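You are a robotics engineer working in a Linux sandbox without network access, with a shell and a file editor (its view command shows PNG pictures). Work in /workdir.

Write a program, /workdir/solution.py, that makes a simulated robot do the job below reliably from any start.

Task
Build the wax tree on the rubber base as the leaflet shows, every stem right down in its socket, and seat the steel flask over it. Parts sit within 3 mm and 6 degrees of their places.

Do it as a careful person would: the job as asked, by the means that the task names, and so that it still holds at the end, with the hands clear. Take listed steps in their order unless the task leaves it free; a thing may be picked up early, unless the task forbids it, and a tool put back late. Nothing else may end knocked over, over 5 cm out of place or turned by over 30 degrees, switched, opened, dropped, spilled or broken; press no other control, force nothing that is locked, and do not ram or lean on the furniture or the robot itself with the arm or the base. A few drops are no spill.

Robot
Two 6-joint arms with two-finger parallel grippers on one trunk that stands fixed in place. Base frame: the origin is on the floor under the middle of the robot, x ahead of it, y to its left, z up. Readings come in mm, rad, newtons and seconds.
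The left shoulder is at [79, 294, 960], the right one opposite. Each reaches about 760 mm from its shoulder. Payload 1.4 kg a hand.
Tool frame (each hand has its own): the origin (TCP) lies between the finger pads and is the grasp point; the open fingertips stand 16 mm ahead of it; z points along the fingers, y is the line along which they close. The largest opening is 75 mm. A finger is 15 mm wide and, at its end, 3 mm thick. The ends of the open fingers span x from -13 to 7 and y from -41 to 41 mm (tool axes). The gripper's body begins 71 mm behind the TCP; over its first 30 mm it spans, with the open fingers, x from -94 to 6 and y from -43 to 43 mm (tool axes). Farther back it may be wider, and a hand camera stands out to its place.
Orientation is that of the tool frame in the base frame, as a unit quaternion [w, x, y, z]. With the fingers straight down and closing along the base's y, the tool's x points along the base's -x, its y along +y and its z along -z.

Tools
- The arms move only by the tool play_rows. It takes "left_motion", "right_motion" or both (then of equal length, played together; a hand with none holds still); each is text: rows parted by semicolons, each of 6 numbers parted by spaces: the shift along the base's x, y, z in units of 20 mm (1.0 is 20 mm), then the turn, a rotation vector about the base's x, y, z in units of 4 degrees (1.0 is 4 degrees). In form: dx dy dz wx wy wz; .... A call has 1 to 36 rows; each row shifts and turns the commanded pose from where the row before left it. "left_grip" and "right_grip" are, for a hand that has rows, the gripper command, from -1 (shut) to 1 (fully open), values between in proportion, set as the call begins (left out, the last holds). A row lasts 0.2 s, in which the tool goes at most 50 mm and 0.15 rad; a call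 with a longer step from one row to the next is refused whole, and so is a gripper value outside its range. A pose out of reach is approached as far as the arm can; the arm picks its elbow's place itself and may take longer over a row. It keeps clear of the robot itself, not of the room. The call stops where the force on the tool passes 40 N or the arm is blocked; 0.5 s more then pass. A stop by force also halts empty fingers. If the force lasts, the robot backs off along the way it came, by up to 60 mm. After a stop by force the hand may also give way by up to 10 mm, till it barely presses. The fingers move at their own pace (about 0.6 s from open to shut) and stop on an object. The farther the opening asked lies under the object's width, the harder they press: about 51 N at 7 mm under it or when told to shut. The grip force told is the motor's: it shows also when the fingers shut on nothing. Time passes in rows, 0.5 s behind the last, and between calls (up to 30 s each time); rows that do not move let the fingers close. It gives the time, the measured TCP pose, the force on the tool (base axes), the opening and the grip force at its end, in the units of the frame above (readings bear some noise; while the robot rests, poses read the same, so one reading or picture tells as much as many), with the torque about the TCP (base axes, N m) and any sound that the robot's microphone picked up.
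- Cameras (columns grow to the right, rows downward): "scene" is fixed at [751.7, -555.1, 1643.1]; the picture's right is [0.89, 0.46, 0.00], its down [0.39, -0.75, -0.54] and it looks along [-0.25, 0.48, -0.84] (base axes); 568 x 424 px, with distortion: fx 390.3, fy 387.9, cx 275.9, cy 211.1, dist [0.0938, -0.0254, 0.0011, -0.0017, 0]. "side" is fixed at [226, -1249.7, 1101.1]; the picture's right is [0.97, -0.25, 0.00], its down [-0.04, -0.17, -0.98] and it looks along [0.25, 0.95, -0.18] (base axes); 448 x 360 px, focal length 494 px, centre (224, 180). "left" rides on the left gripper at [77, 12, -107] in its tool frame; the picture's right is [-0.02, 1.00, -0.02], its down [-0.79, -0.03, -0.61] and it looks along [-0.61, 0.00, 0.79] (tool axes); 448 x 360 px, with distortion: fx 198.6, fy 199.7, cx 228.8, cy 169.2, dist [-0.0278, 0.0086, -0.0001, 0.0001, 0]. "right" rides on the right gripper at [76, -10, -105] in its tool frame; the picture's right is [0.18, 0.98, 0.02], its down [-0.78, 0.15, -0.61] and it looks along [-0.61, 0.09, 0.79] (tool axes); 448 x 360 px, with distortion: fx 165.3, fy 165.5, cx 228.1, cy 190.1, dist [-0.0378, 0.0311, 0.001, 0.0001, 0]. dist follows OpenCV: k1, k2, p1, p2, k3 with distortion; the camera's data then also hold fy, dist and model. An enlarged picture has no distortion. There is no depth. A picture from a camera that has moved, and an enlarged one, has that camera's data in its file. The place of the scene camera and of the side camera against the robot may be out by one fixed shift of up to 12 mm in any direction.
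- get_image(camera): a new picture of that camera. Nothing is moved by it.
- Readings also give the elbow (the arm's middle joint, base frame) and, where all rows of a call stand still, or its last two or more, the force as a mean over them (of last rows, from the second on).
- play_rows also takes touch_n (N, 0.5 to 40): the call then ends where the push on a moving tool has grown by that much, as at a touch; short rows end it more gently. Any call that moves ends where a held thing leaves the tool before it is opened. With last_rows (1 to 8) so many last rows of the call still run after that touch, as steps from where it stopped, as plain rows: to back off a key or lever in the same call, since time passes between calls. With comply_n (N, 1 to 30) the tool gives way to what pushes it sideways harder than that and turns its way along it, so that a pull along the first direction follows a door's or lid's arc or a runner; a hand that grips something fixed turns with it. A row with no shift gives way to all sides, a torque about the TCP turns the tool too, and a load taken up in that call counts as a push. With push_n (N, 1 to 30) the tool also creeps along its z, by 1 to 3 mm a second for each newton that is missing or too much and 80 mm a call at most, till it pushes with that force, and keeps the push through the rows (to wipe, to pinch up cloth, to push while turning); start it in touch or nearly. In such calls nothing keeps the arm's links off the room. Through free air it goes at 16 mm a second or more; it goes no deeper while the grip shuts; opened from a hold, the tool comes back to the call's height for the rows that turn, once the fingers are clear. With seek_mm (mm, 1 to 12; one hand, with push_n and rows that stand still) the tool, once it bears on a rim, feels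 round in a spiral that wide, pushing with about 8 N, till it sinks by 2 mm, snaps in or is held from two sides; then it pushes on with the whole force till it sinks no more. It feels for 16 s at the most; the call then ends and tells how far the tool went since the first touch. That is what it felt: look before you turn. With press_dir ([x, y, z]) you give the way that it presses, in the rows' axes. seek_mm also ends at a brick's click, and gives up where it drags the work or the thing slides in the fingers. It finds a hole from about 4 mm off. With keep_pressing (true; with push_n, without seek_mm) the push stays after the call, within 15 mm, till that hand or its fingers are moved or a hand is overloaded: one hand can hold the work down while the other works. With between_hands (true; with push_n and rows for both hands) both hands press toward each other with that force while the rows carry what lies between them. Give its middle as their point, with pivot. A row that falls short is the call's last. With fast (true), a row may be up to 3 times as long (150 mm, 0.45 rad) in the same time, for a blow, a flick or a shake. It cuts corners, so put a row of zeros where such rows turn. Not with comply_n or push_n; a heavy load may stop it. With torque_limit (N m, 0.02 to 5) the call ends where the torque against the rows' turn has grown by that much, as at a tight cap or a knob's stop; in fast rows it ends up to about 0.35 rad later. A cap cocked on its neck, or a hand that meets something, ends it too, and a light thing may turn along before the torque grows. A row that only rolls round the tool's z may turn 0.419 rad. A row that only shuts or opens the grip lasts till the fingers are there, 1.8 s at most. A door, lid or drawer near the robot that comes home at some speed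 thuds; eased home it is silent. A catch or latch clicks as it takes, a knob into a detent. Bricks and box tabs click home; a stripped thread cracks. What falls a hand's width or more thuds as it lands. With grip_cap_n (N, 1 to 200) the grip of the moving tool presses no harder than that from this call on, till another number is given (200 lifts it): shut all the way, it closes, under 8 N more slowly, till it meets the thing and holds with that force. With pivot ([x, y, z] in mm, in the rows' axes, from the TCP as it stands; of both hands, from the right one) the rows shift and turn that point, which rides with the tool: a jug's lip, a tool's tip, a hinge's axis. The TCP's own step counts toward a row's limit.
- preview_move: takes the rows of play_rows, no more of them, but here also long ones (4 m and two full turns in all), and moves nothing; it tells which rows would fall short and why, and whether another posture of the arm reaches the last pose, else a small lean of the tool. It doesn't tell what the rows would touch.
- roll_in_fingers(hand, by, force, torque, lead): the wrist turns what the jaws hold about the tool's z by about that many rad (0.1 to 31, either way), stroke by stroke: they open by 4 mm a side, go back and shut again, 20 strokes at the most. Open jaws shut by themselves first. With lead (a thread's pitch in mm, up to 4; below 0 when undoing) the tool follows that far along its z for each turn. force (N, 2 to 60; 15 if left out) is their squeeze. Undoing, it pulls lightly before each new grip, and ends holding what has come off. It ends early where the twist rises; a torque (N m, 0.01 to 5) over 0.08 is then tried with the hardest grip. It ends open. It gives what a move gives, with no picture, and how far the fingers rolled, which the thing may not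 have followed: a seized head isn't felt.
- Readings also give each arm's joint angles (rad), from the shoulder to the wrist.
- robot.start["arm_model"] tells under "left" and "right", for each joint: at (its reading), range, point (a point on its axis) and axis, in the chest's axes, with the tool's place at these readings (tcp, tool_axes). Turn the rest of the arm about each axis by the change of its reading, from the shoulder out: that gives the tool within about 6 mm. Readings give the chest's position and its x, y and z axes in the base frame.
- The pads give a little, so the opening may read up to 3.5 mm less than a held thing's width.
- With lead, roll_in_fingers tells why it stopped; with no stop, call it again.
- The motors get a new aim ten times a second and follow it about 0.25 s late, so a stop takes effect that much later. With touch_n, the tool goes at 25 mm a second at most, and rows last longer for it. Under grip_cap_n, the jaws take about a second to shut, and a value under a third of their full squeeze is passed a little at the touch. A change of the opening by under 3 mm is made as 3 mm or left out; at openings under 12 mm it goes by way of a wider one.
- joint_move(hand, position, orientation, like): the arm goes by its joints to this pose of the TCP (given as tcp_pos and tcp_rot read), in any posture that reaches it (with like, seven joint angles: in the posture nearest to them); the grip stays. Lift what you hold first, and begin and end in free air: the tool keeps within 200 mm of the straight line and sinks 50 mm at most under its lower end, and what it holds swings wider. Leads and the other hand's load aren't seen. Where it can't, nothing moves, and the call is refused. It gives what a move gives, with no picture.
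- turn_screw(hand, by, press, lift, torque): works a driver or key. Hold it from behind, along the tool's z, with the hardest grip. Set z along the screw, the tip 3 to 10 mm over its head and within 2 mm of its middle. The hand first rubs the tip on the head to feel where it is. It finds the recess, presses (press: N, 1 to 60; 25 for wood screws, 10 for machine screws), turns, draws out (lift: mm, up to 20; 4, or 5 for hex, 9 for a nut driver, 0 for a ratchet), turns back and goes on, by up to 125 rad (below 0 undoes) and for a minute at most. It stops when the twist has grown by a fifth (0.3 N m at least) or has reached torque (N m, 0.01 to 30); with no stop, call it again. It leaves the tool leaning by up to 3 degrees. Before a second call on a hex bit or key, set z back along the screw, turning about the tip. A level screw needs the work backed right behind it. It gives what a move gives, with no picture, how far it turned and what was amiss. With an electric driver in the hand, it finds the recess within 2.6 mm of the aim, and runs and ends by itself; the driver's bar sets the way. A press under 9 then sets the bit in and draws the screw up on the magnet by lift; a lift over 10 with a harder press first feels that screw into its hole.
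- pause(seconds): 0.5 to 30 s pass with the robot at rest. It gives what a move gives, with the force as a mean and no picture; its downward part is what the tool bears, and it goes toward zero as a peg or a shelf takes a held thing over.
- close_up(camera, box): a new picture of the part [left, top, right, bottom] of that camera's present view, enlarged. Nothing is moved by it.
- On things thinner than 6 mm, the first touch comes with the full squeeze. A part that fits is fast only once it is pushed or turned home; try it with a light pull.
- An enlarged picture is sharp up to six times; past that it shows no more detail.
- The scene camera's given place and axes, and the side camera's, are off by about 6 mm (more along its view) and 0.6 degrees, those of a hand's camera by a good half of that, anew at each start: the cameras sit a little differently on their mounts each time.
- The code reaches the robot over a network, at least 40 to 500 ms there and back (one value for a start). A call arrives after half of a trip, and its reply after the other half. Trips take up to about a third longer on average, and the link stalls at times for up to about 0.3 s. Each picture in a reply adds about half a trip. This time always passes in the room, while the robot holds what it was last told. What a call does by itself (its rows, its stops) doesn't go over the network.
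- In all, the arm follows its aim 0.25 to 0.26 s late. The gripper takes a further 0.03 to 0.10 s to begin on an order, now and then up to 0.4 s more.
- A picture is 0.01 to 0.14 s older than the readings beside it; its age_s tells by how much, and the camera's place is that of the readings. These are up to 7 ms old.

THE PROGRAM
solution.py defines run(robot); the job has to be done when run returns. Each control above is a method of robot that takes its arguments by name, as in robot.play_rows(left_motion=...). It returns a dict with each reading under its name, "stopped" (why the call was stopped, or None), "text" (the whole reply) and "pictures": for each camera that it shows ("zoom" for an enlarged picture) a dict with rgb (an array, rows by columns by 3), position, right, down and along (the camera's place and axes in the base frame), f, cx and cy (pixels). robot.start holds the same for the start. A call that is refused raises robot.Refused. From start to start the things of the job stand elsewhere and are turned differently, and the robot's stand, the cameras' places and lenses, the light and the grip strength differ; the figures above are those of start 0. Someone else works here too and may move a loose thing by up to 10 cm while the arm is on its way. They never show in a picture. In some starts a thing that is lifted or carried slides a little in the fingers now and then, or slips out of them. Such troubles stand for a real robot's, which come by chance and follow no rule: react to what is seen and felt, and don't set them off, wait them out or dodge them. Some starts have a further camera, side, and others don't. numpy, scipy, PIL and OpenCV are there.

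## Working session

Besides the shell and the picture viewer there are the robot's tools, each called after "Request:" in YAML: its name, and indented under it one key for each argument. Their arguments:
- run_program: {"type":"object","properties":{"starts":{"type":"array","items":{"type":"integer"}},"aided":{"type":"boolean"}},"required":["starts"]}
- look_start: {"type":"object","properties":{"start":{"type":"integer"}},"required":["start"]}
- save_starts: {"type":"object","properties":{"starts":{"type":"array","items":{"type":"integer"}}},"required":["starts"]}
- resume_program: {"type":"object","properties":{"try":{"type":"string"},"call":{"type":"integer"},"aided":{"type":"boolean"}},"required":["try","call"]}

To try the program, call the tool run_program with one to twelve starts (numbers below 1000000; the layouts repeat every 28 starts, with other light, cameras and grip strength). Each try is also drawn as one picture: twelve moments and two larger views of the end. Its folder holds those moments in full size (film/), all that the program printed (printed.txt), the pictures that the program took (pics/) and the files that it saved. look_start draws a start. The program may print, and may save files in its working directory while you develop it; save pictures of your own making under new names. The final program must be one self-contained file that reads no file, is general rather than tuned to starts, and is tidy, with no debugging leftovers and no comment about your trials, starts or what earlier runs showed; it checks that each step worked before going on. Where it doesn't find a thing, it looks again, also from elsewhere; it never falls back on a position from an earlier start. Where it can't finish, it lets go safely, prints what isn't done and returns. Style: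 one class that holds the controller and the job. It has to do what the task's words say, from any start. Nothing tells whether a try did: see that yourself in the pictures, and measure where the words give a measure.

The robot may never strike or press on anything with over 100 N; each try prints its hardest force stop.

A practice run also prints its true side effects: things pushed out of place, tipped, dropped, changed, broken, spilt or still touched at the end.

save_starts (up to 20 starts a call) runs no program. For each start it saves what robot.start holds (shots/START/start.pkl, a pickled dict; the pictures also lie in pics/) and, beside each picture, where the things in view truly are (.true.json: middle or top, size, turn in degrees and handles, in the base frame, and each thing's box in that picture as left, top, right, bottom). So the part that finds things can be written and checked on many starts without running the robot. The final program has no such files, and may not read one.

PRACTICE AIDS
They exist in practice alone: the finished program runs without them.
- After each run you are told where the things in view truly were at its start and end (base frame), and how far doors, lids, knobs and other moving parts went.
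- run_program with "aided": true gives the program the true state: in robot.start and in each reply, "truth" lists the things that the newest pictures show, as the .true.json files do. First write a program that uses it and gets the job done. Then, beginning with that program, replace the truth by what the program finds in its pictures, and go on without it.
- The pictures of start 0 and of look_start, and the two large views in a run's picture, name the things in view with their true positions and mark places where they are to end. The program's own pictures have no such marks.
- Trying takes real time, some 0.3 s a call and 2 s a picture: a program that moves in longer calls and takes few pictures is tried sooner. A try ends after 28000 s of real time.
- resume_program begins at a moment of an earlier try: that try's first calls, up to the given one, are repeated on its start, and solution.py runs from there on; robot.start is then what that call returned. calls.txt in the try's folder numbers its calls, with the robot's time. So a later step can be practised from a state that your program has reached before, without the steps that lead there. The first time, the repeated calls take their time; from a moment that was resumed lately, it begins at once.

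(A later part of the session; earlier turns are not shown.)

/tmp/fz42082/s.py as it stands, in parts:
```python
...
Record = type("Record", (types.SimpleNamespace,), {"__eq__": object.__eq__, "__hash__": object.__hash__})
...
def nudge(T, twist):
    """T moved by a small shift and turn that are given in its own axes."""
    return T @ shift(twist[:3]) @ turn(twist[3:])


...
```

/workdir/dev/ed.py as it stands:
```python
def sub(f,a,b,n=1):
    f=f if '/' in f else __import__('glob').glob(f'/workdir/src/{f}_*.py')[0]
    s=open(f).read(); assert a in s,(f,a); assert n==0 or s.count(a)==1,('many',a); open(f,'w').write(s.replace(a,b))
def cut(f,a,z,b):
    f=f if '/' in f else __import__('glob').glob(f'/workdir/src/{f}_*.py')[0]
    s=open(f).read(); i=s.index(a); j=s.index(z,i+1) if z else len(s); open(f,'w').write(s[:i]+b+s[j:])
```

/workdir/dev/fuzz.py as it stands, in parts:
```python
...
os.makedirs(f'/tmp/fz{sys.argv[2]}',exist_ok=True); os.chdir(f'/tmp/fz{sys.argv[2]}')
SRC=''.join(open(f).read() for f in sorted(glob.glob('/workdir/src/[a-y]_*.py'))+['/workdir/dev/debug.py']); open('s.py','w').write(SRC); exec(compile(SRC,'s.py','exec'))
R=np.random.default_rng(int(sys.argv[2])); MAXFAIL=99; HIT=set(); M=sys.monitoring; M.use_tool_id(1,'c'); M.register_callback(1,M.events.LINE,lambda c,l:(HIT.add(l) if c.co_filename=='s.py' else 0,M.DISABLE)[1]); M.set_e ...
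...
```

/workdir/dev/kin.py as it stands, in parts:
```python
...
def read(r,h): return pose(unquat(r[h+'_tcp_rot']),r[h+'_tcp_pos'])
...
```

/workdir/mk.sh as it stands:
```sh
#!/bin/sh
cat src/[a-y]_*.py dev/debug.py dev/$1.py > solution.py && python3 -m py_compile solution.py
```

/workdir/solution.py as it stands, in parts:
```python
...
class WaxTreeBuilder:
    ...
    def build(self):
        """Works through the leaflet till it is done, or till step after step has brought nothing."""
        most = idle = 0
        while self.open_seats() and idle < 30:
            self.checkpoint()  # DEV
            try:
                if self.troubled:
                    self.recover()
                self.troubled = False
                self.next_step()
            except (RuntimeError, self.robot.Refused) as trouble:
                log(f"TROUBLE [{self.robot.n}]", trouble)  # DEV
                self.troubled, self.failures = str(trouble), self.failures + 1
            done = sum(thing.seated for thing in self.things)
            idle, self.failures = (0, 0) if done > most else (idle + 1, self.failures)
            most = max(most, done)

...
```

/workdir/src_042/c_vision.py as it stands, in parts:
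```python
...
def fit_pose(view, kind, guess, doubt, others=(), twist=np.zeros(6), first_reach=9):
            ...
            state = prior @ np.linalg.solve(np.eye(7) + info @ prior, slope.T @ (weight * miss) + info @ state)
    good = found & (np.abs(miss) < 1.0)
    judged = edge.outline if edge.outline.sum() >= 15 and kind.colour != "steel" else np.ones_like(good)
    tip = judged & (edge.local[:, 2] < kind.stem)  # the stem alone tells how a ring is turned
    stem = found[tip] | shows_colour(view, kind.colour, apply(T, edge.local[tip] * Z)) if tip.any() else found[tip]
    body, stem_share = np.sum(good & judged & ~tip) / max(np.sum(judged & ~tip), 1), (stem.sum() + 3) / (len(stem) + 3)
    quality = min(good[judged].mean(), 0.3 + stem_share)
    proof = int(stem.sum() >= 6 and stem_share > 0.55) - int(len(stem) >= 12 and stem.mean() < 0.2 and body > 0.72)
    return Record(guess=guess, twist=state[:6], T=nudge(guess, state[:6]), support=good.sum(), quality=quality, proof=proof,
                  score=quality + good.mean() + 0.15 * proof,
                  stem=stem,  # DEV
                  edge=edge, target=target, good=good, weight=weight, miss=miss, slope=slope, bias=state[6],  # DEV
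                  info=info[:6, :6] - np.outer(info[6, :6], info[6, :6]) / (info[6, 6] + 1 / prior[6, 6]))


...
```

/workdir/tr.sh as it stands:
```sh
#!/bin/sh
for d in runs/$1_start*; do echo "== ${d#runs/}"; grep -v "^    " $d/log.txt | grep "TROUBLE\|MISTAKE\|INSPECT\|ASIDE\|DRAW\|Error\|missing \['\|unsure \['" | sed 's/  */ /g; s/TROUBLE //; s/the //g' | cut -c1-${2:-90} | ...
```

```bash
cd /workdir && python3 - <<'E'
exec(open('/workdir/dev/ed.py').read())
sub('j','''            except (RuntimeError, self.robot.Refused) as trouble:''','''            except (RuntimeError, ValueError, cv2.error, self.robot.Refused) as trouble:''')
E
cat > final.py <<'E'
import glob,re,ast,collections,sys
text=''.join(open(f).read() for f in sorted(glob.glob('/workdir/src/[a-y]_*.py')))
text=''.join(l for l in text.splitlines(True) if not l.rstrip().endswith('# DEV'))
text=re.sub(r',\n\s+\)\n',')\n',text)
text=re.sub(r'\n+(# -{20,})',r'\n\n\n\1',text); text=re.sub(r'\n+(    # -{20,})',r'\n\n\1',text)
text=text.rstrip()+'\n'
out=sys.argv[1] if len(sys.argv)>1 else '/workdir/solution.py'
open(out,'w').write(text)
tree=ast.parse(text); words=collections.Counter(re.findall(r'[A-Za-z_]\w*',re.sub(r'""".*?"""|#[^\n]*','',text,flags=re.S)))
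import builtins,symtable
top=symtable.symtable(text,'s','exec'); defined={s.get_name() for s in top.get_symbols() if s.is_assigned() or s.is_imported() or s.is_namespace()}
def walk(t):
    for s in t.get_symbols():
        if s.is_global() and s.get_name() not in defined and not hasattr(builtins,s.get_name()): print('UNDEFINED',s.get_name(),t.get_name())
    for c in t.get_children(): walk(c)
walk(top)
print('unused globals',[n for n in defined if words[n]<2])
loads={n.attr for n in ast.walk(tree) if isinstance(n,ast.Attribute) and isinstance(n.ctx,ast.Load)}
stores={n.attr for n in ast.walk(tree) if isinstance(n,ast.Attribute) and isinstance(n.ctx,ast.Store)}|{k.arg for n in ast.walk(tree) if isinstance(n,ast.Call) and getattr(n.func,'id','')=='Record' for k in n.keywords if k.arg}
methods={f.name for c in tree.body if isinstance(c,ast.ClassDef) for f in c.body if isinstance(f,ast.FunctionDef)}
print('unused attrs',stores-loads,'unused methods',methods-loads)
print('self attrs undefined',{n.attr for n in ast.walk(tree) if isinstance(n,ast.Attribute) and getattr(n.value,'id','')=='self'}-stores-methods)
for f in ast.walk(tree):
    if isinstance(f,ast.FunctionDef):
        L={n.id for n in ast.walk(f) if isinstance(n,ast.Name) and isinstance(n.ctx,ast.Load)}|{n.target.id for n in ast.walk(f) if isinstance(n,ast.AugAssign) and isinstance(n.target,ast.Name) and 0}
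        S={n.id for n in ast.walk(f) if isinstance(n,ast.Name) and isinstance(n.ctx,ast.Store)}|{a.arg for a in f.args.args}
        if S-L-{'_','self'}: print('unused in',f.name,S-L-{'_','self'})
n=[len(l) for l in text.split('\n')]; print(len(n),'lines; over 120/130/140/160:',*[sum(k>m for k in n) for m in (120,130,140,160)])
E
python3 final.py /tmp/final.py; python3 -c "import black" ; python3 -c "import autopep8"; python3 -c "import yapf"
```

```text
unused globals ['run']
unused attrs {'guess'} unused methods {'__init__'}
self attrs undefined set()
2319 lines; over 120/130/140/160: 170 110 60 8Traceback (most recent call last):
  File "<string>", line 1, in <module>
    import black
ModuleNotFoundError: No module named 'black'
Traceback (most recent call last):
  File "<string>", line 1, in <module>
    import autopep8
ModuleNotFoundError: No module named 'autopep8'
Traceback (most recent call last):
  File "<string>", line 1, in <module>
    import yapf
ModuleNotFoundError: No module named 'yapf'
```

```bash
cd /workdir && python3 - <<'E'
exec(open('/workdir/dev/ed.py').read())
sub('c','''    return Record(guess=guess, twist=state[:6], T=nudge(guess, state[:6]), support=good.sum(), quality=quality, proof=proof,
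                  score=quality + good.mean() + 0.15 * proof,
                  stem=stem,  # DEV''','''    return Record(twist=state[:6], T=nudge(guess, state[:6]), support=good.sum(), quality=quality, proof=proof,
                  score=quality + good.mean() + 0.15 * proof,
                  stem=stem, guess=guess,  # DEV''')
E
rm -rf src_049; cp -r src src_049; ./mk.sh x6 && df -h /workdir | tail -1
```

```text
/dev/vda        252G   16G   66G  19% /
```

Request:
run_program:
  starts: [85,86,87,88,89,90,91,93,94,95,97,99]

```text
start 85: the program ran to its end; ended at 1983 s after 1015 calls; force stops 0; side effects: none; picture: runs/049_start85/film.png
truly, at the start (base frame, mm): rubber sprue base middle [414.0, -59.0, 742.0], turned 90.0 degrees; square wax sprue middle [543.0, -147.0, 799.0], turned 130.0 degrees; wax sprue hub middle [264.0, -209.0, 748.0], turned -169.0 degrees; signet ring pattern middle [346.0, 114.0, 735.0], turned -33.0 degrees; signet ring pattern middle [268.0, -64.0, 735.0], turned 159.0 degrees; signet ring pattern middle [330.0, 184.0, 735.0], turned -87.0 degrees; signet ring pattern middle [256.0, 124.0, 735.0], turned -91.0 degrees; wax sprue hub middle [563.0, 9.0, 748.0], turned 32.0 degrees; wide band pattern middle [508.0, 177.0, 756.0], turned -25.0 degrees; wide band pattern middle [459.0, 194.0, 756.0], turned 6.0 degrees; wide band pattern middle [444.0, 153.0, 756.0], turned 168.0 degrees; wide band pattern middle [538.0, 260.0, 756.0], turned 94.0 degrees; wax sprue hub middle [343.0, -194.0, 748.0], turned 5.0 degrees; solitaire pattern middle [474.0, 236.0, 756.0], turned -85.0 degrees; solitaire pattern middle [523.0, 218.0, 756.0], turned 24.0 degrees; solitaire pattern middle [489.0, 277.0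, 756.0], turned 118.0 degrees
truly, at the end (base frame, mm): rubber sprue base middle [381.0, -3.0, 742.0], turned 137.0 degrees; square wax sprue middle [381.0, -3.0, 797.0], turned 137.0 degrees; wax sprue hub middle [381.0, -3.0, 804.0], turned -133.0 degrees; signet ring pattern middle [397.0, -19.0, 775.0], turned -44.0 degrees; signet ring pattern middle [365.0, -19.0, 775.0], turned 46.0 degrees; signet ring pattern middle [364.0, 13.0, 775.0], turned 136.0 degrees; signet ring pattern middle [397.0, 14.0, 775.0], turned -134.0 degrees; wax sprue hub middle [381.0, -3.0, 770.0], turned 46.0 degrees; wide band pattern middle [396.0, 13.0, 808.0], turned 47.0 degrees; wide band pattern middle [397.0, -18.0, 808.0], turned -43.0 degrees; wide band pattern middle [366.0, -19.0, 808.0], turned -133.0 degrees; wide band pattern middle [365.0, 12.0, 808.0], turned 137.0 degrees; wax sprue hub middle [381.0, -3.0, 838.0], turned 47.0 degrees; solitaire pattern middle [396.0, 13.0, 842.0], turned -133.0 degrees; solitaire pattern middle [397.0, -18.0, 842.0], turned -43.0 degrees; solitaire pattern middle [365.0, 12.0, 842.0], turned 137.0 degrees
The tree is built and the flask is seated.
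seated 17 calls 1015 time 3082 wait 2463

start 86: the program ran to its end; ended at 1973 s after 1127 calls; force stops 0; side effects: none; picture: runs/049_start86/film.png
truly, at the start (base frame, mm): rubber sprue base middle [491.0, -58.0, 751.0], turned 44.0 degrees; square wax sprue middle [620.0, -249.0, 808.0], turned -108.0 degrees; wax sprue hub middle [649.0, 3.0, 757.0], turned -36.0 degrees; signet ring pattern middle [397.0, 306.0, 744.0], turned 160.0 degrees; signet ring pattern middle [590.0, 218.0, 744.0], turned 3.0 degrees; signet ring pattern middle [687.0, 103.0, 744.0], turned 0.0 degrees; signet ring pattern middle [476.0, 301.0, 744.0], turned 61.0 degrees; wax sprue hub middle [507.0, -260.0, 757.0], turned 47.0 degrees; wide band pattern middle [487.0, 152.0, 765.0], turned -27.0 degrees; wide band pattern middle [536.0, 104.0, 765.0], turned -125.0 degrees; wide band pattern middle [484.0, 108.0, 765.0], turned 62.0 degrees; wide band pattern middle [481.0, 64.0, 765.0], turned -96.0 degrees; wax sprue hub middle [493.0, -410.0, 757.0], turned 162.0 degrees; solitaire pattern middle [543.0, 191.0, 765.0], turned -100.0 degrees; solitaire pattern middle [539.0, 148.0, 765.0], turned -82.0 degrees; solitaire pattern middle [491.0, 196.0, 765.0], turned 102.0 degrees
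truly, at the end (base frame, mm): rubber sprue base middle [384.0, -29.0, 751.0], turned 47.0 degrees; square wax sprue middle [384.0, -29.0, 806.0], turned -42.0 degrees; wax sprue hub middle [384.0, -29.0, 847.0], turned -40.0 degrees; signet ring pattern middle [401.0, -44.0, 784.0], turned -43.0 degrees; signet ring pattern middle [367.0, -14.0, 784.0], turned 137.0 degrees; signet ring pattern middle [399.0, -12.0, 784.0], turned 47.0 degrees; signet ring pattern middle [369.0, -46.0, 784.0], turned -133.0 degrees; wax sprue hub middle [384.0, -29.0, 779.0], turned 47.0 degrees; wide band pattern middle [369.0, -45.0, 817.0], turned -133.0 degrees; wide band pattern middle [368.0, -15.0, 817.0], turned -43.0 degrees; wide band pattern middle [399.0, -13.0, 817.0], turned -133.0 degrees; wide band pattern middle [400.0, -44.0, 817.0], turned 137.0 degrees; wax sprue hub middle [384.0, -29.0, 813.0], turned -133.0 degrees; solitaire pattern middle [367.0, -15.0, 851.0], turned -40.0 degrees; solitaire pattern middle [398.0, -12.0, 851.0], turned 50.0 degrees; solitaire pattern middle [370.0, -46.0, 851.0], turned 50.0 degrees
The tree is built and the flask is seated.
seated 17 calls 1127 time 2844 wait 2312

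start 87: the program ran to its end; ended at 1994 s after 1014 calls; force stops 0; side effects: none; picture: runs/049_start87/film.png
truly, at the start (base frame, mm): rubber sprue base middle [406.0, 30.0, 751.0], turned 48.0 degrees; square wax sprue middle [607.0, 24.0, 809.0], turned -162.0 degrees; wax sprue hub middle [449.0, -194.0, 757.0], turned 88.0 degrees; signet ring pattern middle [590.0, 439.0, 744.0], turned 106.0 degrees; signet ring pattern middle [552.0, 125.0, 744.0], turned 33.0 degrees; signet ring pattern middle [601.0, 159.0, 744.0], turned -17.0 degrees; signet ring pattern middle [529.0, 48.0, 744.0], turned 85.0 degrees; wax sprue hub middle [474.0, -98.0, 757.0], turned 91.0 degrees; wide band pattern middle [357.0, 384.0, 765.0], turned -77.0 degrees; wide band pattern middle [380.0, 347.0, 765.0], turned -68.0 degrees; wide band pattern middle [471.0, 299.0, 765.0], turned -23.0 degrees; wide band pattern middle [426.0, 272.0, 765.0], turned -130.0 degrees; wax sprue hub middle [365.0, -75.0, 757.0], turned 19.0 degrees; solitaire pattern middle [402.0, 412.0, 766.0], turned -141.0 degrees; solitaire pattern middle [425.0, 374.0, 766.0], turned -5.0 degrees; solitaire pattern middle [448.0, 337.0, 766.0], turned -22.0 degrees
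truly, at the end (base frame, mm): rubber sprue base middle [404.0, 27.0, 751.0], turned 49.0 degrees; square wax sprue middle [404.0, 27.0, 807.0], turned -131.0 degrees; wax sprue hub middle [404.0, 27.0, 847.0], turned 139.0 degrees; signet ring pattern middle [387.0, 43.0, 784.0], turned 139.0 degrees; signet ring pattern middle [389.0, 10.0, 784.0], turned 49.0 degrees; signet ring pattern middle [421.0, 12.0, 784.0], turned 139.0 degrees; signet ring pattern middle [419.0, 45.0, 784.0], turned -131.0 degrees; wax sprue hub middle [404.0, 27.0, 779.0], turned 139.0 degrees; wide band pattern middle [390.0, 11.0, 817.0], turned 49.0 degrees; wide band pattern middle [387.0, 42.0, 817.0], turned -41.0 degrees; wide band pattern middle [418.0, 44.0, 817.0], turned 49.0 degrees; wide band pattern middle [420.0, 13.0, 817.0], turned 139.0 degrees; wax sprue hub middle [404.0, 27.0, 813.0], turned -41.0 degrees; solitaire pattern middle [387.0, 42.0, 851.0], turned 139.0 degrees; solitaire pattern middle [421.0, 13.0, 851.0], turned -41.0 degrees; solitaire pattern middle [389.0, 11.0, 851.0], turned 49.0 degrees
The tree is built and the flask is seated.
seated 17 calls 1014 time 2990 wait 2438

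start 88: the program ran to its end; ended at 2258 s after 1180 calls; force stops 0; side effects: none; picture: runs/049_start88/film.png
truly, at the start (base frame, mm): rubber sprue base middle [499.0, -176.0, 749.0], turned -176.0 degrees; square wax sprue middle [541.0, -265.0, 806.0], turned -159.0 degrees; wax sprue hub middle [318.0, -143.0, 755.0], turned 62.0 degrees; signet ring pattern middle [296.0, 20.0, 741.0], turned 141.0 degrees; signet ring pattern middle [396.0, -202.0, 741.0], turned -14.0 degrees; signet ring pattern middle [611.0, 116.0, 741.0], turned -136.0 degrees; signet ring pattern middle [405.0, -138.0, 741.0], turned -94.0 degrees; wax sprue hub middle [454.0, -307.0, 755.0], turned 150.0 degrees; wide band pattern middle [504.0, -8.0, 762.0], turned -11.0 degrees; wide band pattern middle [477.0, 91.0, 762.0], turned -170.0 degrees; wide band pattern middle [516.0, 34.0, 762.0], turned -107.0 degrees; wide band pattern middle [539.0, 119.0, 762.0], turned 33.0 degrees; wax sprue hub middle [591.0, -20.0, 755.0], turned 179.0 degrees; solitaire pattern middle [454.0, 6.0, 763.0], turned 158.0 degrees; solitaire pattern middle [465.0, 48.0, 763.0], turned 136.0 degrees; solitaire pattern middle [527.0, 77.0, 763.0], turned -101.0 degrees
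truly, at the end (base frame, mm): rubber sprue base middle [335.0, -53.0, 749.0], turned 134.0 degrees; square wax sprue middle [336.0, -53.0, 804.0], turned -136.0 degrees; wax sprue hub middle [335.0, -53.0, 845.0], turned 134.0 degrees; signet ring pattern middle [351.0, -69.0, 782.0], turned -46.0 degrees; signet ring pattern middle [320.0, -37.0, 782.0], turned 134.0 degrees; signet ring pattern middle [319.0, -69.0, 782.0], turned 44.0 degrees; signet ring pattern middle [352.0, -37.0, 782.0], turned -136.0 degrees; wax sprue hub middle [335.0, -53.0, 777.0], turned 134.0 degrees; wide band pattern middle [350.0, -69.0, 814.0], turned -46.0 degrees; wide band pattern middle [351.0, -38.0, 814.0], turned -136.0 degrees; wide band pattern middle [320.0, -37.0, 814.0], turned 134.0 degrees; wide band pattern middle [320.0, -68.0, 814.0], turned -136.0 degrees; wax sprue hub middle [335.0, -53.0, 811.0], turned -136.0 degrees; solitaire pattern middle [351.0, -69.0, 849.0], turned 134.0 degrees; solitaire pattern middle [319.0, -68.0, 849.0], turned 44.0 degrees; solitaire pattern middle [320.0, -37.0, 849.0], turned 134.0 degrees
The tree is built and the flask is seated.
seated 17 calls 1180 time 3580 wait 2906

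start 89: the program ran to its end; ended at 3982 s after 1772 calls; force stops 0; side effects: none; picture: runs/049_start89/film.png
truly, at the start (base frame, mm): rubber sprue base middle [522.0, -224.0, 758.0], turned -161.0 degrees; square wax sprue middle [709.0, -117.0, 815.0], turned 57.0 degrees; wax sprue hub middle [677.0, 25.0, 764.0], turned 132.0 degrees; signet ring pattern middle [514.0, -142.0, 750.0], turned 109.0 degrees; signet ring pattern middle [651.0, 234.0, 750.0], turned 94.0 degrees; signet ring pattern middle [599.0, 201.0, 750.0], turned 153.0 degrees; signet ring pattern middle [433.0, 240.0, 750.0], turned 169.0 degrees; wax sprue hub middle [473.0, -368.0, 764.0], turned -2.0 degrees; wide band pattern middle [461.0, 128.0, 771.0], turned -99.0 degrees; wide band pattern middle [471.0, 86.0, 771.0], turned -98.0 degrees; wide band pattern middle [522.0, 98.0, 771.0], turned 133.0 degrees; wide band pattern middle [533.0, 56.0, 771.0], turned 20.0 degrees; wax sprue hub middle [595.0, -62.0, 764.0], turned 105.0 degrees; solitaire pattern middle [482.0, 43.0, 772.0], turned 94.0 degrees; solitaire pattern middle [511.0, 141.0, 772.0], turned -36.0 degrees; solitaire pattern middle [493.0, 0.0, 772.0], turned -104.0 degrees
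truly, at the end (base frame, mm): rubber sprue base middle [424.0, -115.0, 758.0], turned -162.0 degrees; square wax sprue middle [424.0, -114.0, 813.0], turned 18.0 degrees; wax sprue hub middle [424.0, -114.0, 820.0], turned 108.0 degrees; signet ring pattern middle [417.0, -93.0, 791.0], turned 108.0 degrees; signet ring pattern middle [446.0, -108.0, 791.0], turned 18.0 degrees; signet ring pattern middle [431.0, -136.0, 791.0], turned -72.0 degrees; signet ring pattern middle [402.0, -122.0, 791.0], turned 18.0 degrees; wax sprue hub middle [424.0, -115.0, 786.0], turned 18.0 degrees; wide band pattern middle [431.0, -135.0, 823.0], turned 108.0 degrees; wide band pattern middle [403.0, -121.0, 823.0], turned 18.0 degrees; wide band pattern middle [417.0, -94.0, 823.0], turned 108.0 degrees; wide band pattern middle [445.0, -108.0, 823.0], turned 18.0 degrees; wax sprue hub middle [424.0, -114.0, 854.0], turned 109.0 degrees; solitaire pattern middle [445.0, -107.0, 858.0], turned 19.0 degrees; solitaire pattern middle [403.0, -121.0, 858.0], turned 19.0 degrees; solitaire pattern middle [431.0, -135.0, 858.0], turned -71.0 degrees
The tree is built and the flask is seated.
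seated 17 calls 1772 time 9147 wait 8136

start 90: the program ran to its end; ended at 1889 s after 1089 calls; force stops 0; side effects: none; picture: runs/049_start90/film.png
truly, at the start (base frame, mm): rubber sprue base middle [499.0, 34.0, 749.0], turned -162.0 degrees; square wax sprue middle [460.0, -134.0, 807.0], turned -56.0 degrees; wax sprue hub middle [333.0, 69.0, 755.0], turned -119.0 degrees; signet ring pattern middle [616.0, 139.0, 742.0], turned 74.0 degrees; signet ring pattern middle [647.0, 217.0, 742.0], turned -80.0 degrees; signet ring pattern middle [661.0, 304.0, 742.0], turned 101.0 degrees; signet ring pattern middle [536.0, -65.0, 742.0], turned -92.0 degrees; wax sprue hub middle [443.0, -336.0, 755.0], turned 93.0 degrees; wide band pattern middle [483.0, 268.0, 763.0], turned -89.0 degrees; wide band pattern middle [432.0, 261.0, 763.0], turned -60.0 degrees; wide band pattern middle [489.0, 224.0, 763.0], turned 58.0 degrees; wide band pattern middle [443.0, 174.0, 763.0], turned 91.0 degrees; wax sprue hub middle [388.0, -35.0, 755.0], turned -127.0 degrees; solitaire pattern middle [477.0, 311.0, 764.0], turned 37.0 degrees; solitaire pattern middle [426.0, 304.0, 764.0], turned 81.0 degrees; solitaire pattern middle [437.0, 217.0, 764.0], turned -170.0 degrees
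truly, at the end (base frame, mm): rubber sprue base middle [421.0, 46.0, 749.0], turned -135.0 degrees; square wax sprue middle [421.0, 46.0, 805.0], turned -45.0 degrees; wax sprue hub middle [421.0, 45.0, 845.0], turned -135.0 degrees; signet ring pattern middle [437.0, 29.0, 782.0], turned 134.0 degrees; signet ring pattern middle [405.0, 62.0, 782.0], turned 134.0 degrees; signet ring pattern middle [405.0, 29.0, 782.0], turned 44.0 degrees; signet ring pattern middle [437.0, 61.0, 782.0], turned -136.0 degrees; wax sprue hub middle [421.0, 46.0, 811.0], turned -136.0 degrees; wide band pattern middle [406.0, 61.0, 815.0], turned -46.0 degrees; wide band pattern middle [436.0, 30.0, 815.0], turned -46.0 degrees; wide band pattern middle [436.0, 61.0, 815.0], turned 44.0 degrees; wide band pattern middle [405.0, 31.0, 815.0], turned 44.0 degrees; wax sprue hub middle [421.0, 46.0, 777.0], turned -136.0 degrees; solitaire pattern middle [405.0, 30.0, 849.0], turned -135.0 degrees; solitaire pattern middle [436.0, 61.0, 849.0], turned 45.0 degrees; solitaire pattern middle [405.0, 61.0, 849.0], turned 135.0 degrees
The tree is built and the flask is seated.
seated 17 calls 1089 time 2905 wait 2259

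start 91: the program ran to its end; ended at 1951 s after 1142 calls; force stops 0; side effects: none; picture: runs/049_start91/film.png
truly, at the start (base frame, mm): rubber sprue base middle [545.0, -57.0, 751.0], turned -71.0 degrees; square wax sprue middle [378.0, -163.0, 809.0], turned -179.0 degrees; wax sprue hub middle [265.0, 119.0, 757.0], turned -142.0 degrees; signet ring pattern middle [392.0, 182.0, 744.0], turned 153.0 degrees; signet ring pattern middle [407.0, 43.0, 744.0], turned -132.0 degrees; signet ring pattern middle [571.0, 166.0, 744.0], turned 2.0 degrees; signet ring pattern middle [235.0, -51.0, 744.0], turned 150.0 degrees; wax sprue hub middle [348.0, -67.0, 757.0], turned -19.0 degrees; wide band pattern middle [496.0, 299.0, 765.0], turned 55.0 degrees; wide band pattern middle [536.0, 163.0, 765.0], turned 180.0 degrees; wide band pattern middle [544.0, 251.0, 765.0], turned -93.0 degrees; wide band pattern middle [485.0, 168.0, 765.0], turned 101.0 degrees; wax sprue hub middle [386.0, -225.0, 757.0], turned 92.0 degrees; solitaire pattern middle [548.0, 295.0, 765.0], turned 36.0 degrees; solitaire pattern middle [488.0, 212.0, 765.0], turned 69.0 degrees; solitaire pattern middle [540.0, 207.0, 765.0], turned 38.0 degrees
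truly, at the end (base frame, mm): rubber sprue base middle [387.0, 41.0, 751.0], turned -45.0 degrees; square wax sprue middle [387.0, 41.0, 807.0], turned 135.0 degrees; wax sprue hub middle [388.0, 41.0, 779.0], turned 135.0 degrees; signet ring pattern middle [404.0, 57.0, 784.0], turned -135.0 degrees; signet ring pattern middle [372.0, 57.0, 784.0], turned -45.0 degrees; signet ring pattern middle [371.0, 25.0, 784.0], turned 45.0 degrees; wax sprue hub middle [388.0, 41.0, 813.0], turned -45.0 degrees; wide band pattern middle [372.0, 56.0, 817.0], turned -45.0 degrees; wide band pattern middle [403.0, 25.0, 817.0], turned 135.0 degrees; wide band pattern middle [403.0, 56.0, 817.0], turned -135.0 degrees; wax sprue hub middle [387.0, 41.0, 847.0], turned 45.0 degrees; solitaire pattern middle [403.0, 25.0, 851.0], turned -46.0 degrees; solitaire pattern middle [372.0, 56.0, 851.0], turned -46.0 degrees; solitaire pattern middle [403.0, 56.0, 851.0], turned 44.0 degrees; steel casting flask middle [388.0, 41.0, 821.0], turned 165.0 degrees; black plug middle [285.0, 491.0, 746.0], turned 102.0 degrees
The tree is built and the flask is seated.
seated 17 calls 1142 time 2887 wait 2203

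start 93: the program ran to its end; ended at 3093 s after 1399 calls; force stops 0; side effects: none; picture: runs/049_start93/film.png
truly, at the start (base frame, mm): rubber sprue base middle [408.0, -81.0, 742.0], turned -163.0 degrees; square wax sprue middle [592.0, -281.0, 800.0], turned 135.0 degrees; wax sprue hub middle [310.0, 22.0, 748.0], turned 128.0 degrees; signet ring pattern middle [613.0, -122.0, 735.0], turned -115.0 degrees; signet ring pattern middle [324.0, -254.0, 735.0], turned 20.0 degrees; signet ring pattern middle [403.0, 230.0, 735.0], turned 60.0 degrees; signet ring pattern middle [609.0, -48.0, 735.0], turned -91.0 degrees; wax sprue hub middle [528.0, -187.0, 748.0], turned 103.0 degrees; wide band pattern middle [479.0, 68.0, 756.0], turned -10.0 degrees; wide band pattern middle [484.0, 112.0, 756.0], turned -130.0 degrees; wide band pattern middle [427.0, 75.0, 756.0], turned -84.0 degrees; wide band pattern middle [422.0, 31.0, 756.0], turned -11.0 degrees; wax sprue hub middle [359.0, -326.0, 748.0], turned 102.0 degrees; solitaire pattern middle [433.0, 118.0, 756.0], turned 109.0 degrees; solitaire pattern middle [490.0, 156.0, 756.0], turned 53.0 degrees; solitaire pattern middle [438.0, 162.0, 756.0], turned -34.0 degrees
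truly, at the end (base frame, mm): rubber sprue base middle [304.0, -137.0, 742.0], turned 144.0 degrees; square wax sprue middle [395.0, -58.0, 736.0], turned -167.0 degrees; wax sprue hub middle [297.0, -211.0, 748.0], turned 46.0 degrees; signet ring pattern middle [262.0, -186.0, 747.0], turned -139.0 degrees; signet ring pattern middle [266.0, -143.0, 760.0], turned 123.0 degrees; signet ring pattern middle [294.0, -178.0, 760.0], turned -23.0 degrees; signet ring pattern middle [298.0, -145.0, 763.0], turned 36.0 degrees; wax sprue hub middle [528.0, -187.0, 748.0], turned 103.0 degrees; wide band pattern middle [286.0, 9.0, 740.0], turned -12.0 degrees; wide band pattern middle [321.0, -204.0, 742.0], turned -91.0 degrees; wide band pattern middle [282.0, -226.0, 752.0], turned 76.0 degrees; wide band pattern middle [356.0, 252.0, 740.0], turned -20.0 degrees; wax sprue hub middle [282.0, -160.0, 755.0], turned -50.0 degrees; solitaire pattern middle [431.0, 116.0, 756.0], turned 109.0 degrees; solitaire pattern middle [488.0, 154.0, 756.0], turned 53.0 degrees; solitaire pattern middle [436.0, 159.0, 756.0], turned -35.0 degrees
Not done (no headway). Not in place: flask, hub, wide band, solitaire, solitaire, solitaire, solitaire.
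seated 10 calls 1399 time 5217 wait 4446

start 94: the program ran to its end; ended at 2209 s after 1130 calls; force stops 0; side effects: none; picture: runs/049_start94/film.png
truly, at the start (base frame, mm): rubber sprue base middle [414.0, 42.0, 753.0], turned 84.0 degrees; square wax sprue middle [563.0, -114.0, 811.0], turned -132.0 degrees; wax sprue hub middle [689.0, 25.0, 759.0], turned -104.0 degrees; signet ring pattern middle [634.0, -31.0, 746.0], turned -143.0 degrees; signet ring pattern middle [410.0, 212.0, 746.0], turned -81.0 degrees; signet ring pattern middle [386.0, -84.0, 746.0], turned -171.0 degrees; signet ring pattern middle [562.0, 11.0, 746.0], turned -163.0 degrees; wax sprue hub middle [386.0, -321.0, 759.0], turned -96.0 degrees; wide band pattern middle [544.0, 298.0, 767.0], turned -47.0 degrees; wide band pattern middle [534.0, 256.0, 767.0], turned -140.0 degrees; wide band pattern middle [584.0, 243.0, 767.0], turned 57.0 degrees; wide band pattern middle [513.0, 170.0, 767.0], turned 83.0 degrees; wax sprue hub middle [356.0, -196.0, 759.0], turned -130.0 degrees; solitaire pattern middle [523.0, 213.0, 768.0], turned -101.0 degrees; solitaire pattern middle [595.0, 286.0, 768.0], turned 141.0 degrees; solitaire pattern middle [574.0, 200.0, 768.0], turned 9.0 degrees
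truly, at the end (base frame, mm): rubber sprue base middle [398.0, 76.0, 753.0], turned 80.0 degrees; square wax sprue middle [398.0, 76.0, 809.0], turned -10.0 degrees; wax sprue hub middle [689.0, 25.0, 759.0], turned -104.0 degrees; signet ring pattern middle [421.0, 72.0, 786.0], turned 170.0 degrees; signet ring pattern middle [394.0, 54.0, 786.0], turned 80.0 degrees; signet ring pattern middle [403.0, 98.0, 786.0], turned -100.0 degrees; signet ring pattern middle [376.0, 80.0, 786.0], turned 170.0 degrees; wax sprue hub middle [398.0, 76.0, 815.0], turned -10.0 degrees; wide band pattern middle [377.0, 80.0, 819.0], turned -10.0 degrees; wide band pattern middle [402.0, 97.0, 819.0], turned -100.0 degrees; wide band pattern middle [420.0, 72.0, 819.0], turned -10.0 degrees; wide band pattern middle [409.0, -75.0, 751.0], turned 2.0 degrees; wax sprue hub middle [398.0, 76.0, 781.0], turned -100.0 degrees; solitaire pattern middle [521.0, 213.0, 768.0], turned -104.0 degrees; solitaire pattern middle [595.0, 286.0, 768.0], turned 141.0 degrees; solitaire pattern middle [573.0, 200.0, 768.0], turned 8.0 degrees
Not done (the left arm does not reach that far). Not in place: flask, hub, wide band, solitaire, solitaire, solitaire, solitaire.
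KeyError: 'gave up'
seated 10 calls 1130 time 3255 wait 2651

start 95: the program ran to its end; ended at 2048 s after 995 calls; force stops 0; side effects: none; picture: runs/049_start95/film.png
truly, at the start (base frame, mm): rubber sprue base middle [417.0, -4.0, 747.0], turned -138.0 degrees; square wax sprue middle [423.0, -222.0, 805.0], turned -15.0 degrees; wax sprue hub middle [517.0, -162.0, 753.0], turned -82.0 degrees; signet ring pattern middle [543.0, -64.0, 740.0], turned 128.0 degrees; signet ring pattern middle [387.0, 318.0, 740.0], turned 125.0 degrees; signet ring pattern middle [247.0, 201.0, 740.0], turned 110.0 degrees; signet ring pattern middle [610.0, -139.0, 740.0], turned 33.0 degrees; wax sprue hub middle [449.0, -162.0, 753.0], turned 105.0 degrees; wide band pattern middle [426.0, 255.0, 761.0], turned 171.0 degrees; wide band pattern middle [454.0, 171.0, 761.0], turned -86.0 degrees; wide band pattern middle [404.0, 155.0, 761.0], turned -57.0 degrees; wide band pattern middle [418.0, 113.0, 761.0], turned 178.0 degrees; wax sprue hub middle [293.0, -260.0, 753.0], turned 30.0 degrees; solitaire pattern middle [376.0, 238.0, 762.0], turned 142.0 degrees; solitaire pattern middle [439.0, 213.0, 762.0], turned -132.0 degrees; solitaire pattern middle [390.0, 197.0, 762.0], turned 5.0 degrees
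truly, at the end (base frame, mm): rubber sprue base middle [417.0, -4.0, 747.0], turned -137.0 degrees; square wax sprue middle [417.0, -4.0, 803.0], turned -47.0 degrees; wax sprue hub middle [417.0, -4.0, 809.0], turned -47.0 degrees; signet ring pattern middle [402.0, 12.0, 780.0], turned 133.0 degrees; signet ring pattern middle [433.0, -21.0, 780.0], turned -47.0 degrees; signet ring pattern middle [434.0, 11.0, 780.0], turned 43.0 degrees; signet ring pattern middle [401.0, -20.0, 780.0], turned 43.0 degrees; wax sprue hub middle [417.0, -4.0, 843.0], turned 133.0 degrees; wide band pattern middle [433.0, 11.0, 813.0], turned -137.0 degrees; wide band pattern middle [402.0, 12.0, 813.0], turned -47.0 degrees; wide band pattern middle [401.0, -19.0, 813.0], turned -137.0 degrees; wide band pattern middle [432.0, -20.0, 813.0], turned 133.0 degrees; wax sprue hub middle [417.0, -4.0, 775.0], turned 43.0 degrees; solitaire pattern middle [400.0, -19.0, 847.0], turned 43.0 degrees; solitaire pattern middle [402.0, 12.0, 847.0], turned 133.0 degrees; solitaire pattern middle [432.0, -21.0, 847.0], turned -47.0 degrees
The tree is built and the flask is seated.
seated 17 calls 995 time 3014 wait 2455

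start 97: the program ran to its end; ended at 1721 s after 1029 calls; force stops 0; side effects: none; picture: runs/049_start97/film.png
truly, at the start (base frame, mm): rubber sprue base middle [335.0, -91.0, 748.0], turned -17.0 degrees; square wax sprue middle [504.0, -250.0, 805.0], turned 169.0 degrees; wax sprue hub middle [319.0, -245.0, 754.0], turned -127.0 degrees; signet ring pattern middle [324.0, 232.0, 741.0], turned -134.0 degrees; signet ring pattern middle [337.0, 38.0, 741.0], turned -139.0 degrees; signet ring pattern middle [492.0, -97.0, 741.0], turned -31.0 degrees; signet ring pattern middle [329.0, 105.0, 741.0], turned -48.0 degrees; wax sprue hub middle [476.0, -176.0, 754.0], turned 88.0 degrees; wide band pattern middle [542.0, 92.0, 762.0], turned 59.0 degrees; wide band pattern middle [485.0, 131.0, 762.0], turned 176.0 degrees; wide band pattern middle [490.0, 87.0, 762.0], turned -87.0 degrees; wide band pattern middle [546.0, 49.0, 762.0], turned 140.0 degrees; wax sprue hub middle [243.0, -239.0, 754.0], turned -107.0 degrees; solitaire pattern middle [495.0, 43.0, 762.0], turned 145.0 degrees; solitaire pattern middle [537.0, 136.0, 762.0], turned 16.0 degrees; solitaire pattern middle [481.0, 174.0, 762.0], turned 135.0 degrees
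truly, at the end (base frame, mm): rubber sprue base middle [356.0, -67.0, 748.0], turned 43.0 degrees; square wax sprue middle [356.0, -66.0, 803.0], turned -137.0 degrees; wax sprue hub middle [356.0, -67.0, 844.0], turned -47.0 degrees; signet ring pattern middle [372.0, -83.0, 781.0], turned -47.0 degrees; signet ring pattern middle [339.0, -82.0, 781.0], turned 43.0 degrees; signet ring pattern middle [372.0, -51.0, 781.0], turned -137.0 degrees; signet ring pattern middle [340.0, -50.0, 781.0], turned 133.0 degrees; wide band pattern middle [371.0, -82.0, 814.0], turned -47.0 degrees; wide band pattern middle [340.0, -82.0, 814.0], turned 43.0 degrees; wide band pattern middle [372.0, -52.0, 814.0], turned 43.0 degrees; wide band pattern middle [341.0, -51.0, 814.0], turned 133.0 degrees; wax sprue hub middle [356.0, -67.0, 810.0], turned -47.0 degrees; solitaire pattern middle [371.0, -83.0, 848.0], turned 133.0 degrees; solitaire pattern middle [340.0, -82.0, 848.0], turned -137.0 degrees; solitaire pattern middle [341.0, -50.0, 848.0], turned 133.0 degrees; solitaire pattern middle [372.0, -51.0, 848.0], turned -137.0 degrees
The tree is built and the flask is seated.
seated 17 calls 1029 time 2613 wait 2034

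start 99: the program ran to its end; ended at 2154 s after 1183 calls; force stops 0; side effects: none; picture: runs/049_start99/film.png
truly, at the start (base frame, mm): rubber sprue base middle [465.0, -195.0, 744.0], turned -107.0 degrees; square wax sprue middle [323.0, -315.0, 801.0], turned -75.0 degrees; wax sprue hub middle [197.0, -91.0, 750.0], turned -18.0 degrees; signet ring pattern middle [193.0, -3.0, 736.0], turned 153.0 degrees; signet ring pattern middle [356.0, -129.0, 736.0], turned 95.0 degrees; signet ring pattern middle [529.0, 164.0, 736.0], turned 172.0 degrees; signet ring pattern middle [287.0, 106.0, 736.0], turned 161.0 degrees; wax sprue hub middle [283.0, -146.0, 750.0], turned -49.0 degrees; wide band pattern middle [429.0, 134.0, 757.0], turned -6.0 degrees; wide band pattern middle [461.0, -4.0, 757.0], turned -127.0 degrees; wide band pattern middle [474.0, 83.0, 757.0], turned 130.0 degrees; wide band pattern middle [410.0, 4.0, 757.0], turned 62.0 degrees; wax sprue hub middle [400.0, -305.0, 750.0], turned -48.0 degrees; solitaire pattern middle [480.0, 127.0, 758.0], turned -168.0 degrees; solitaire pattern middle [416.0, 47.0, 758.0], turned -15.0 degrees; solitaire pattern middle [467.0, 40.0, 758.0], turned 97.0 degrees
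truly, at the end (base frame, mm): rubber sprue base middle [367.0, -98.0, 744.0], turned -47.0 degrees; square wax sprue middle [367.0, -98.0, 799.0], turned -137.0 degrees; wax sprue hub middle [367.0, -98.0, 840.0], turned -137.0 degrees; signet ring pattern middle [384.0, -82.0, 777.0], turned 43.0 degrees; signet ring pattern middle [351.0, -81.0, 777.0], turned 133.0 degrees; signet ring pattern middle [350.0, -113.0, 777.0], turned -137.0 degrees; signet ring pattern middle [382.0, -114.0, 777.0], turned -47.0 degrees; wax sprue hub middle [367.0, -98.0, 806.0], turned 133.0 degrees; wide band pattern middle [383.0, -83.0, 809.0], turned 43.0 degrees; wide band pattern middle [382.0, -114.0, 809.0], turned 133.0 degrees; wide band pattern middle [352.0, -82.0, 809.0], turned 133.0 degrees; wide band pattern middle [351.0, -113.0, 809.0], turned 43.0 degrees; wax sprue hub middle [367.0, -98.0, 772.0], turned -47.0 degrees; solitaire pattern middle [383.0, -82.0, 844.0], turned -137.0 degrees; solitaire pattern middle [351.0, -113.0, 844.0], turned 43.0 degrees; solitaire pattern middle [382.0, -114.0, 844.0], turned -47.0 degrees
The tree is built and the flask is seated.
seated 17 calls 1183 time 3217 wait 2527
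```

```bash
cd /workdir; ./tr.sh 049 | cut -c1-150
```

```text
== 049_start85

== 049_start86
INSPECT signet ring;[502] no hand could take signet ring;DRAW signet ring [687. 88. 742.] left 0.0 [-0.8 -0.4 0.5 14.7 -7. 11. ] pitch 41 [-53. 53.;[5
== 049_start87
[619] wide band sits badly;[802] solitaire lies otherwise than it seemed;
== 049_start88
[1066] flask is not where it was;[1086] base is not where it was;[1110] base is not where it was;
== 049_start89
[295] signet ring is not where it was;[1048] right arm was stopped: stopped in row 12 (right hand): held thing left tool; comman;[1111] right hand did
== 049_start90
[401] signet ring is not where it was;
== 049_start91
[415] signet ring lies otherwise than it seemed;[620] hub is not where it was;
== 049_start93
missing [] unsure ['flask'];[854] wide band does not go in;[869] hub is not where it was;[890] hub is not where it was;[914] hub is not where it was;[
== 049_start94
MISTAKE flask [ 482. -226. 823.] False;MISTAKE flask [ 477. -225. 830.] False;missing [] unsure ['flask'];[275] signet ring is not where it was;[301] 
== 049_start95
[159] hub is not where it was;
== 049_start97
missing [] unsure ['solitaire'];[105] base is not where it was;[469] left arm does not reach that far;
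== 049_start99
missing [] unsure ['hub', 'signet ring'];INSPECT signet ring;[462] no hand could take signet ring;DRAW signet ring [193. 2. 736.] right 0.0 [-1. -0.1 
```

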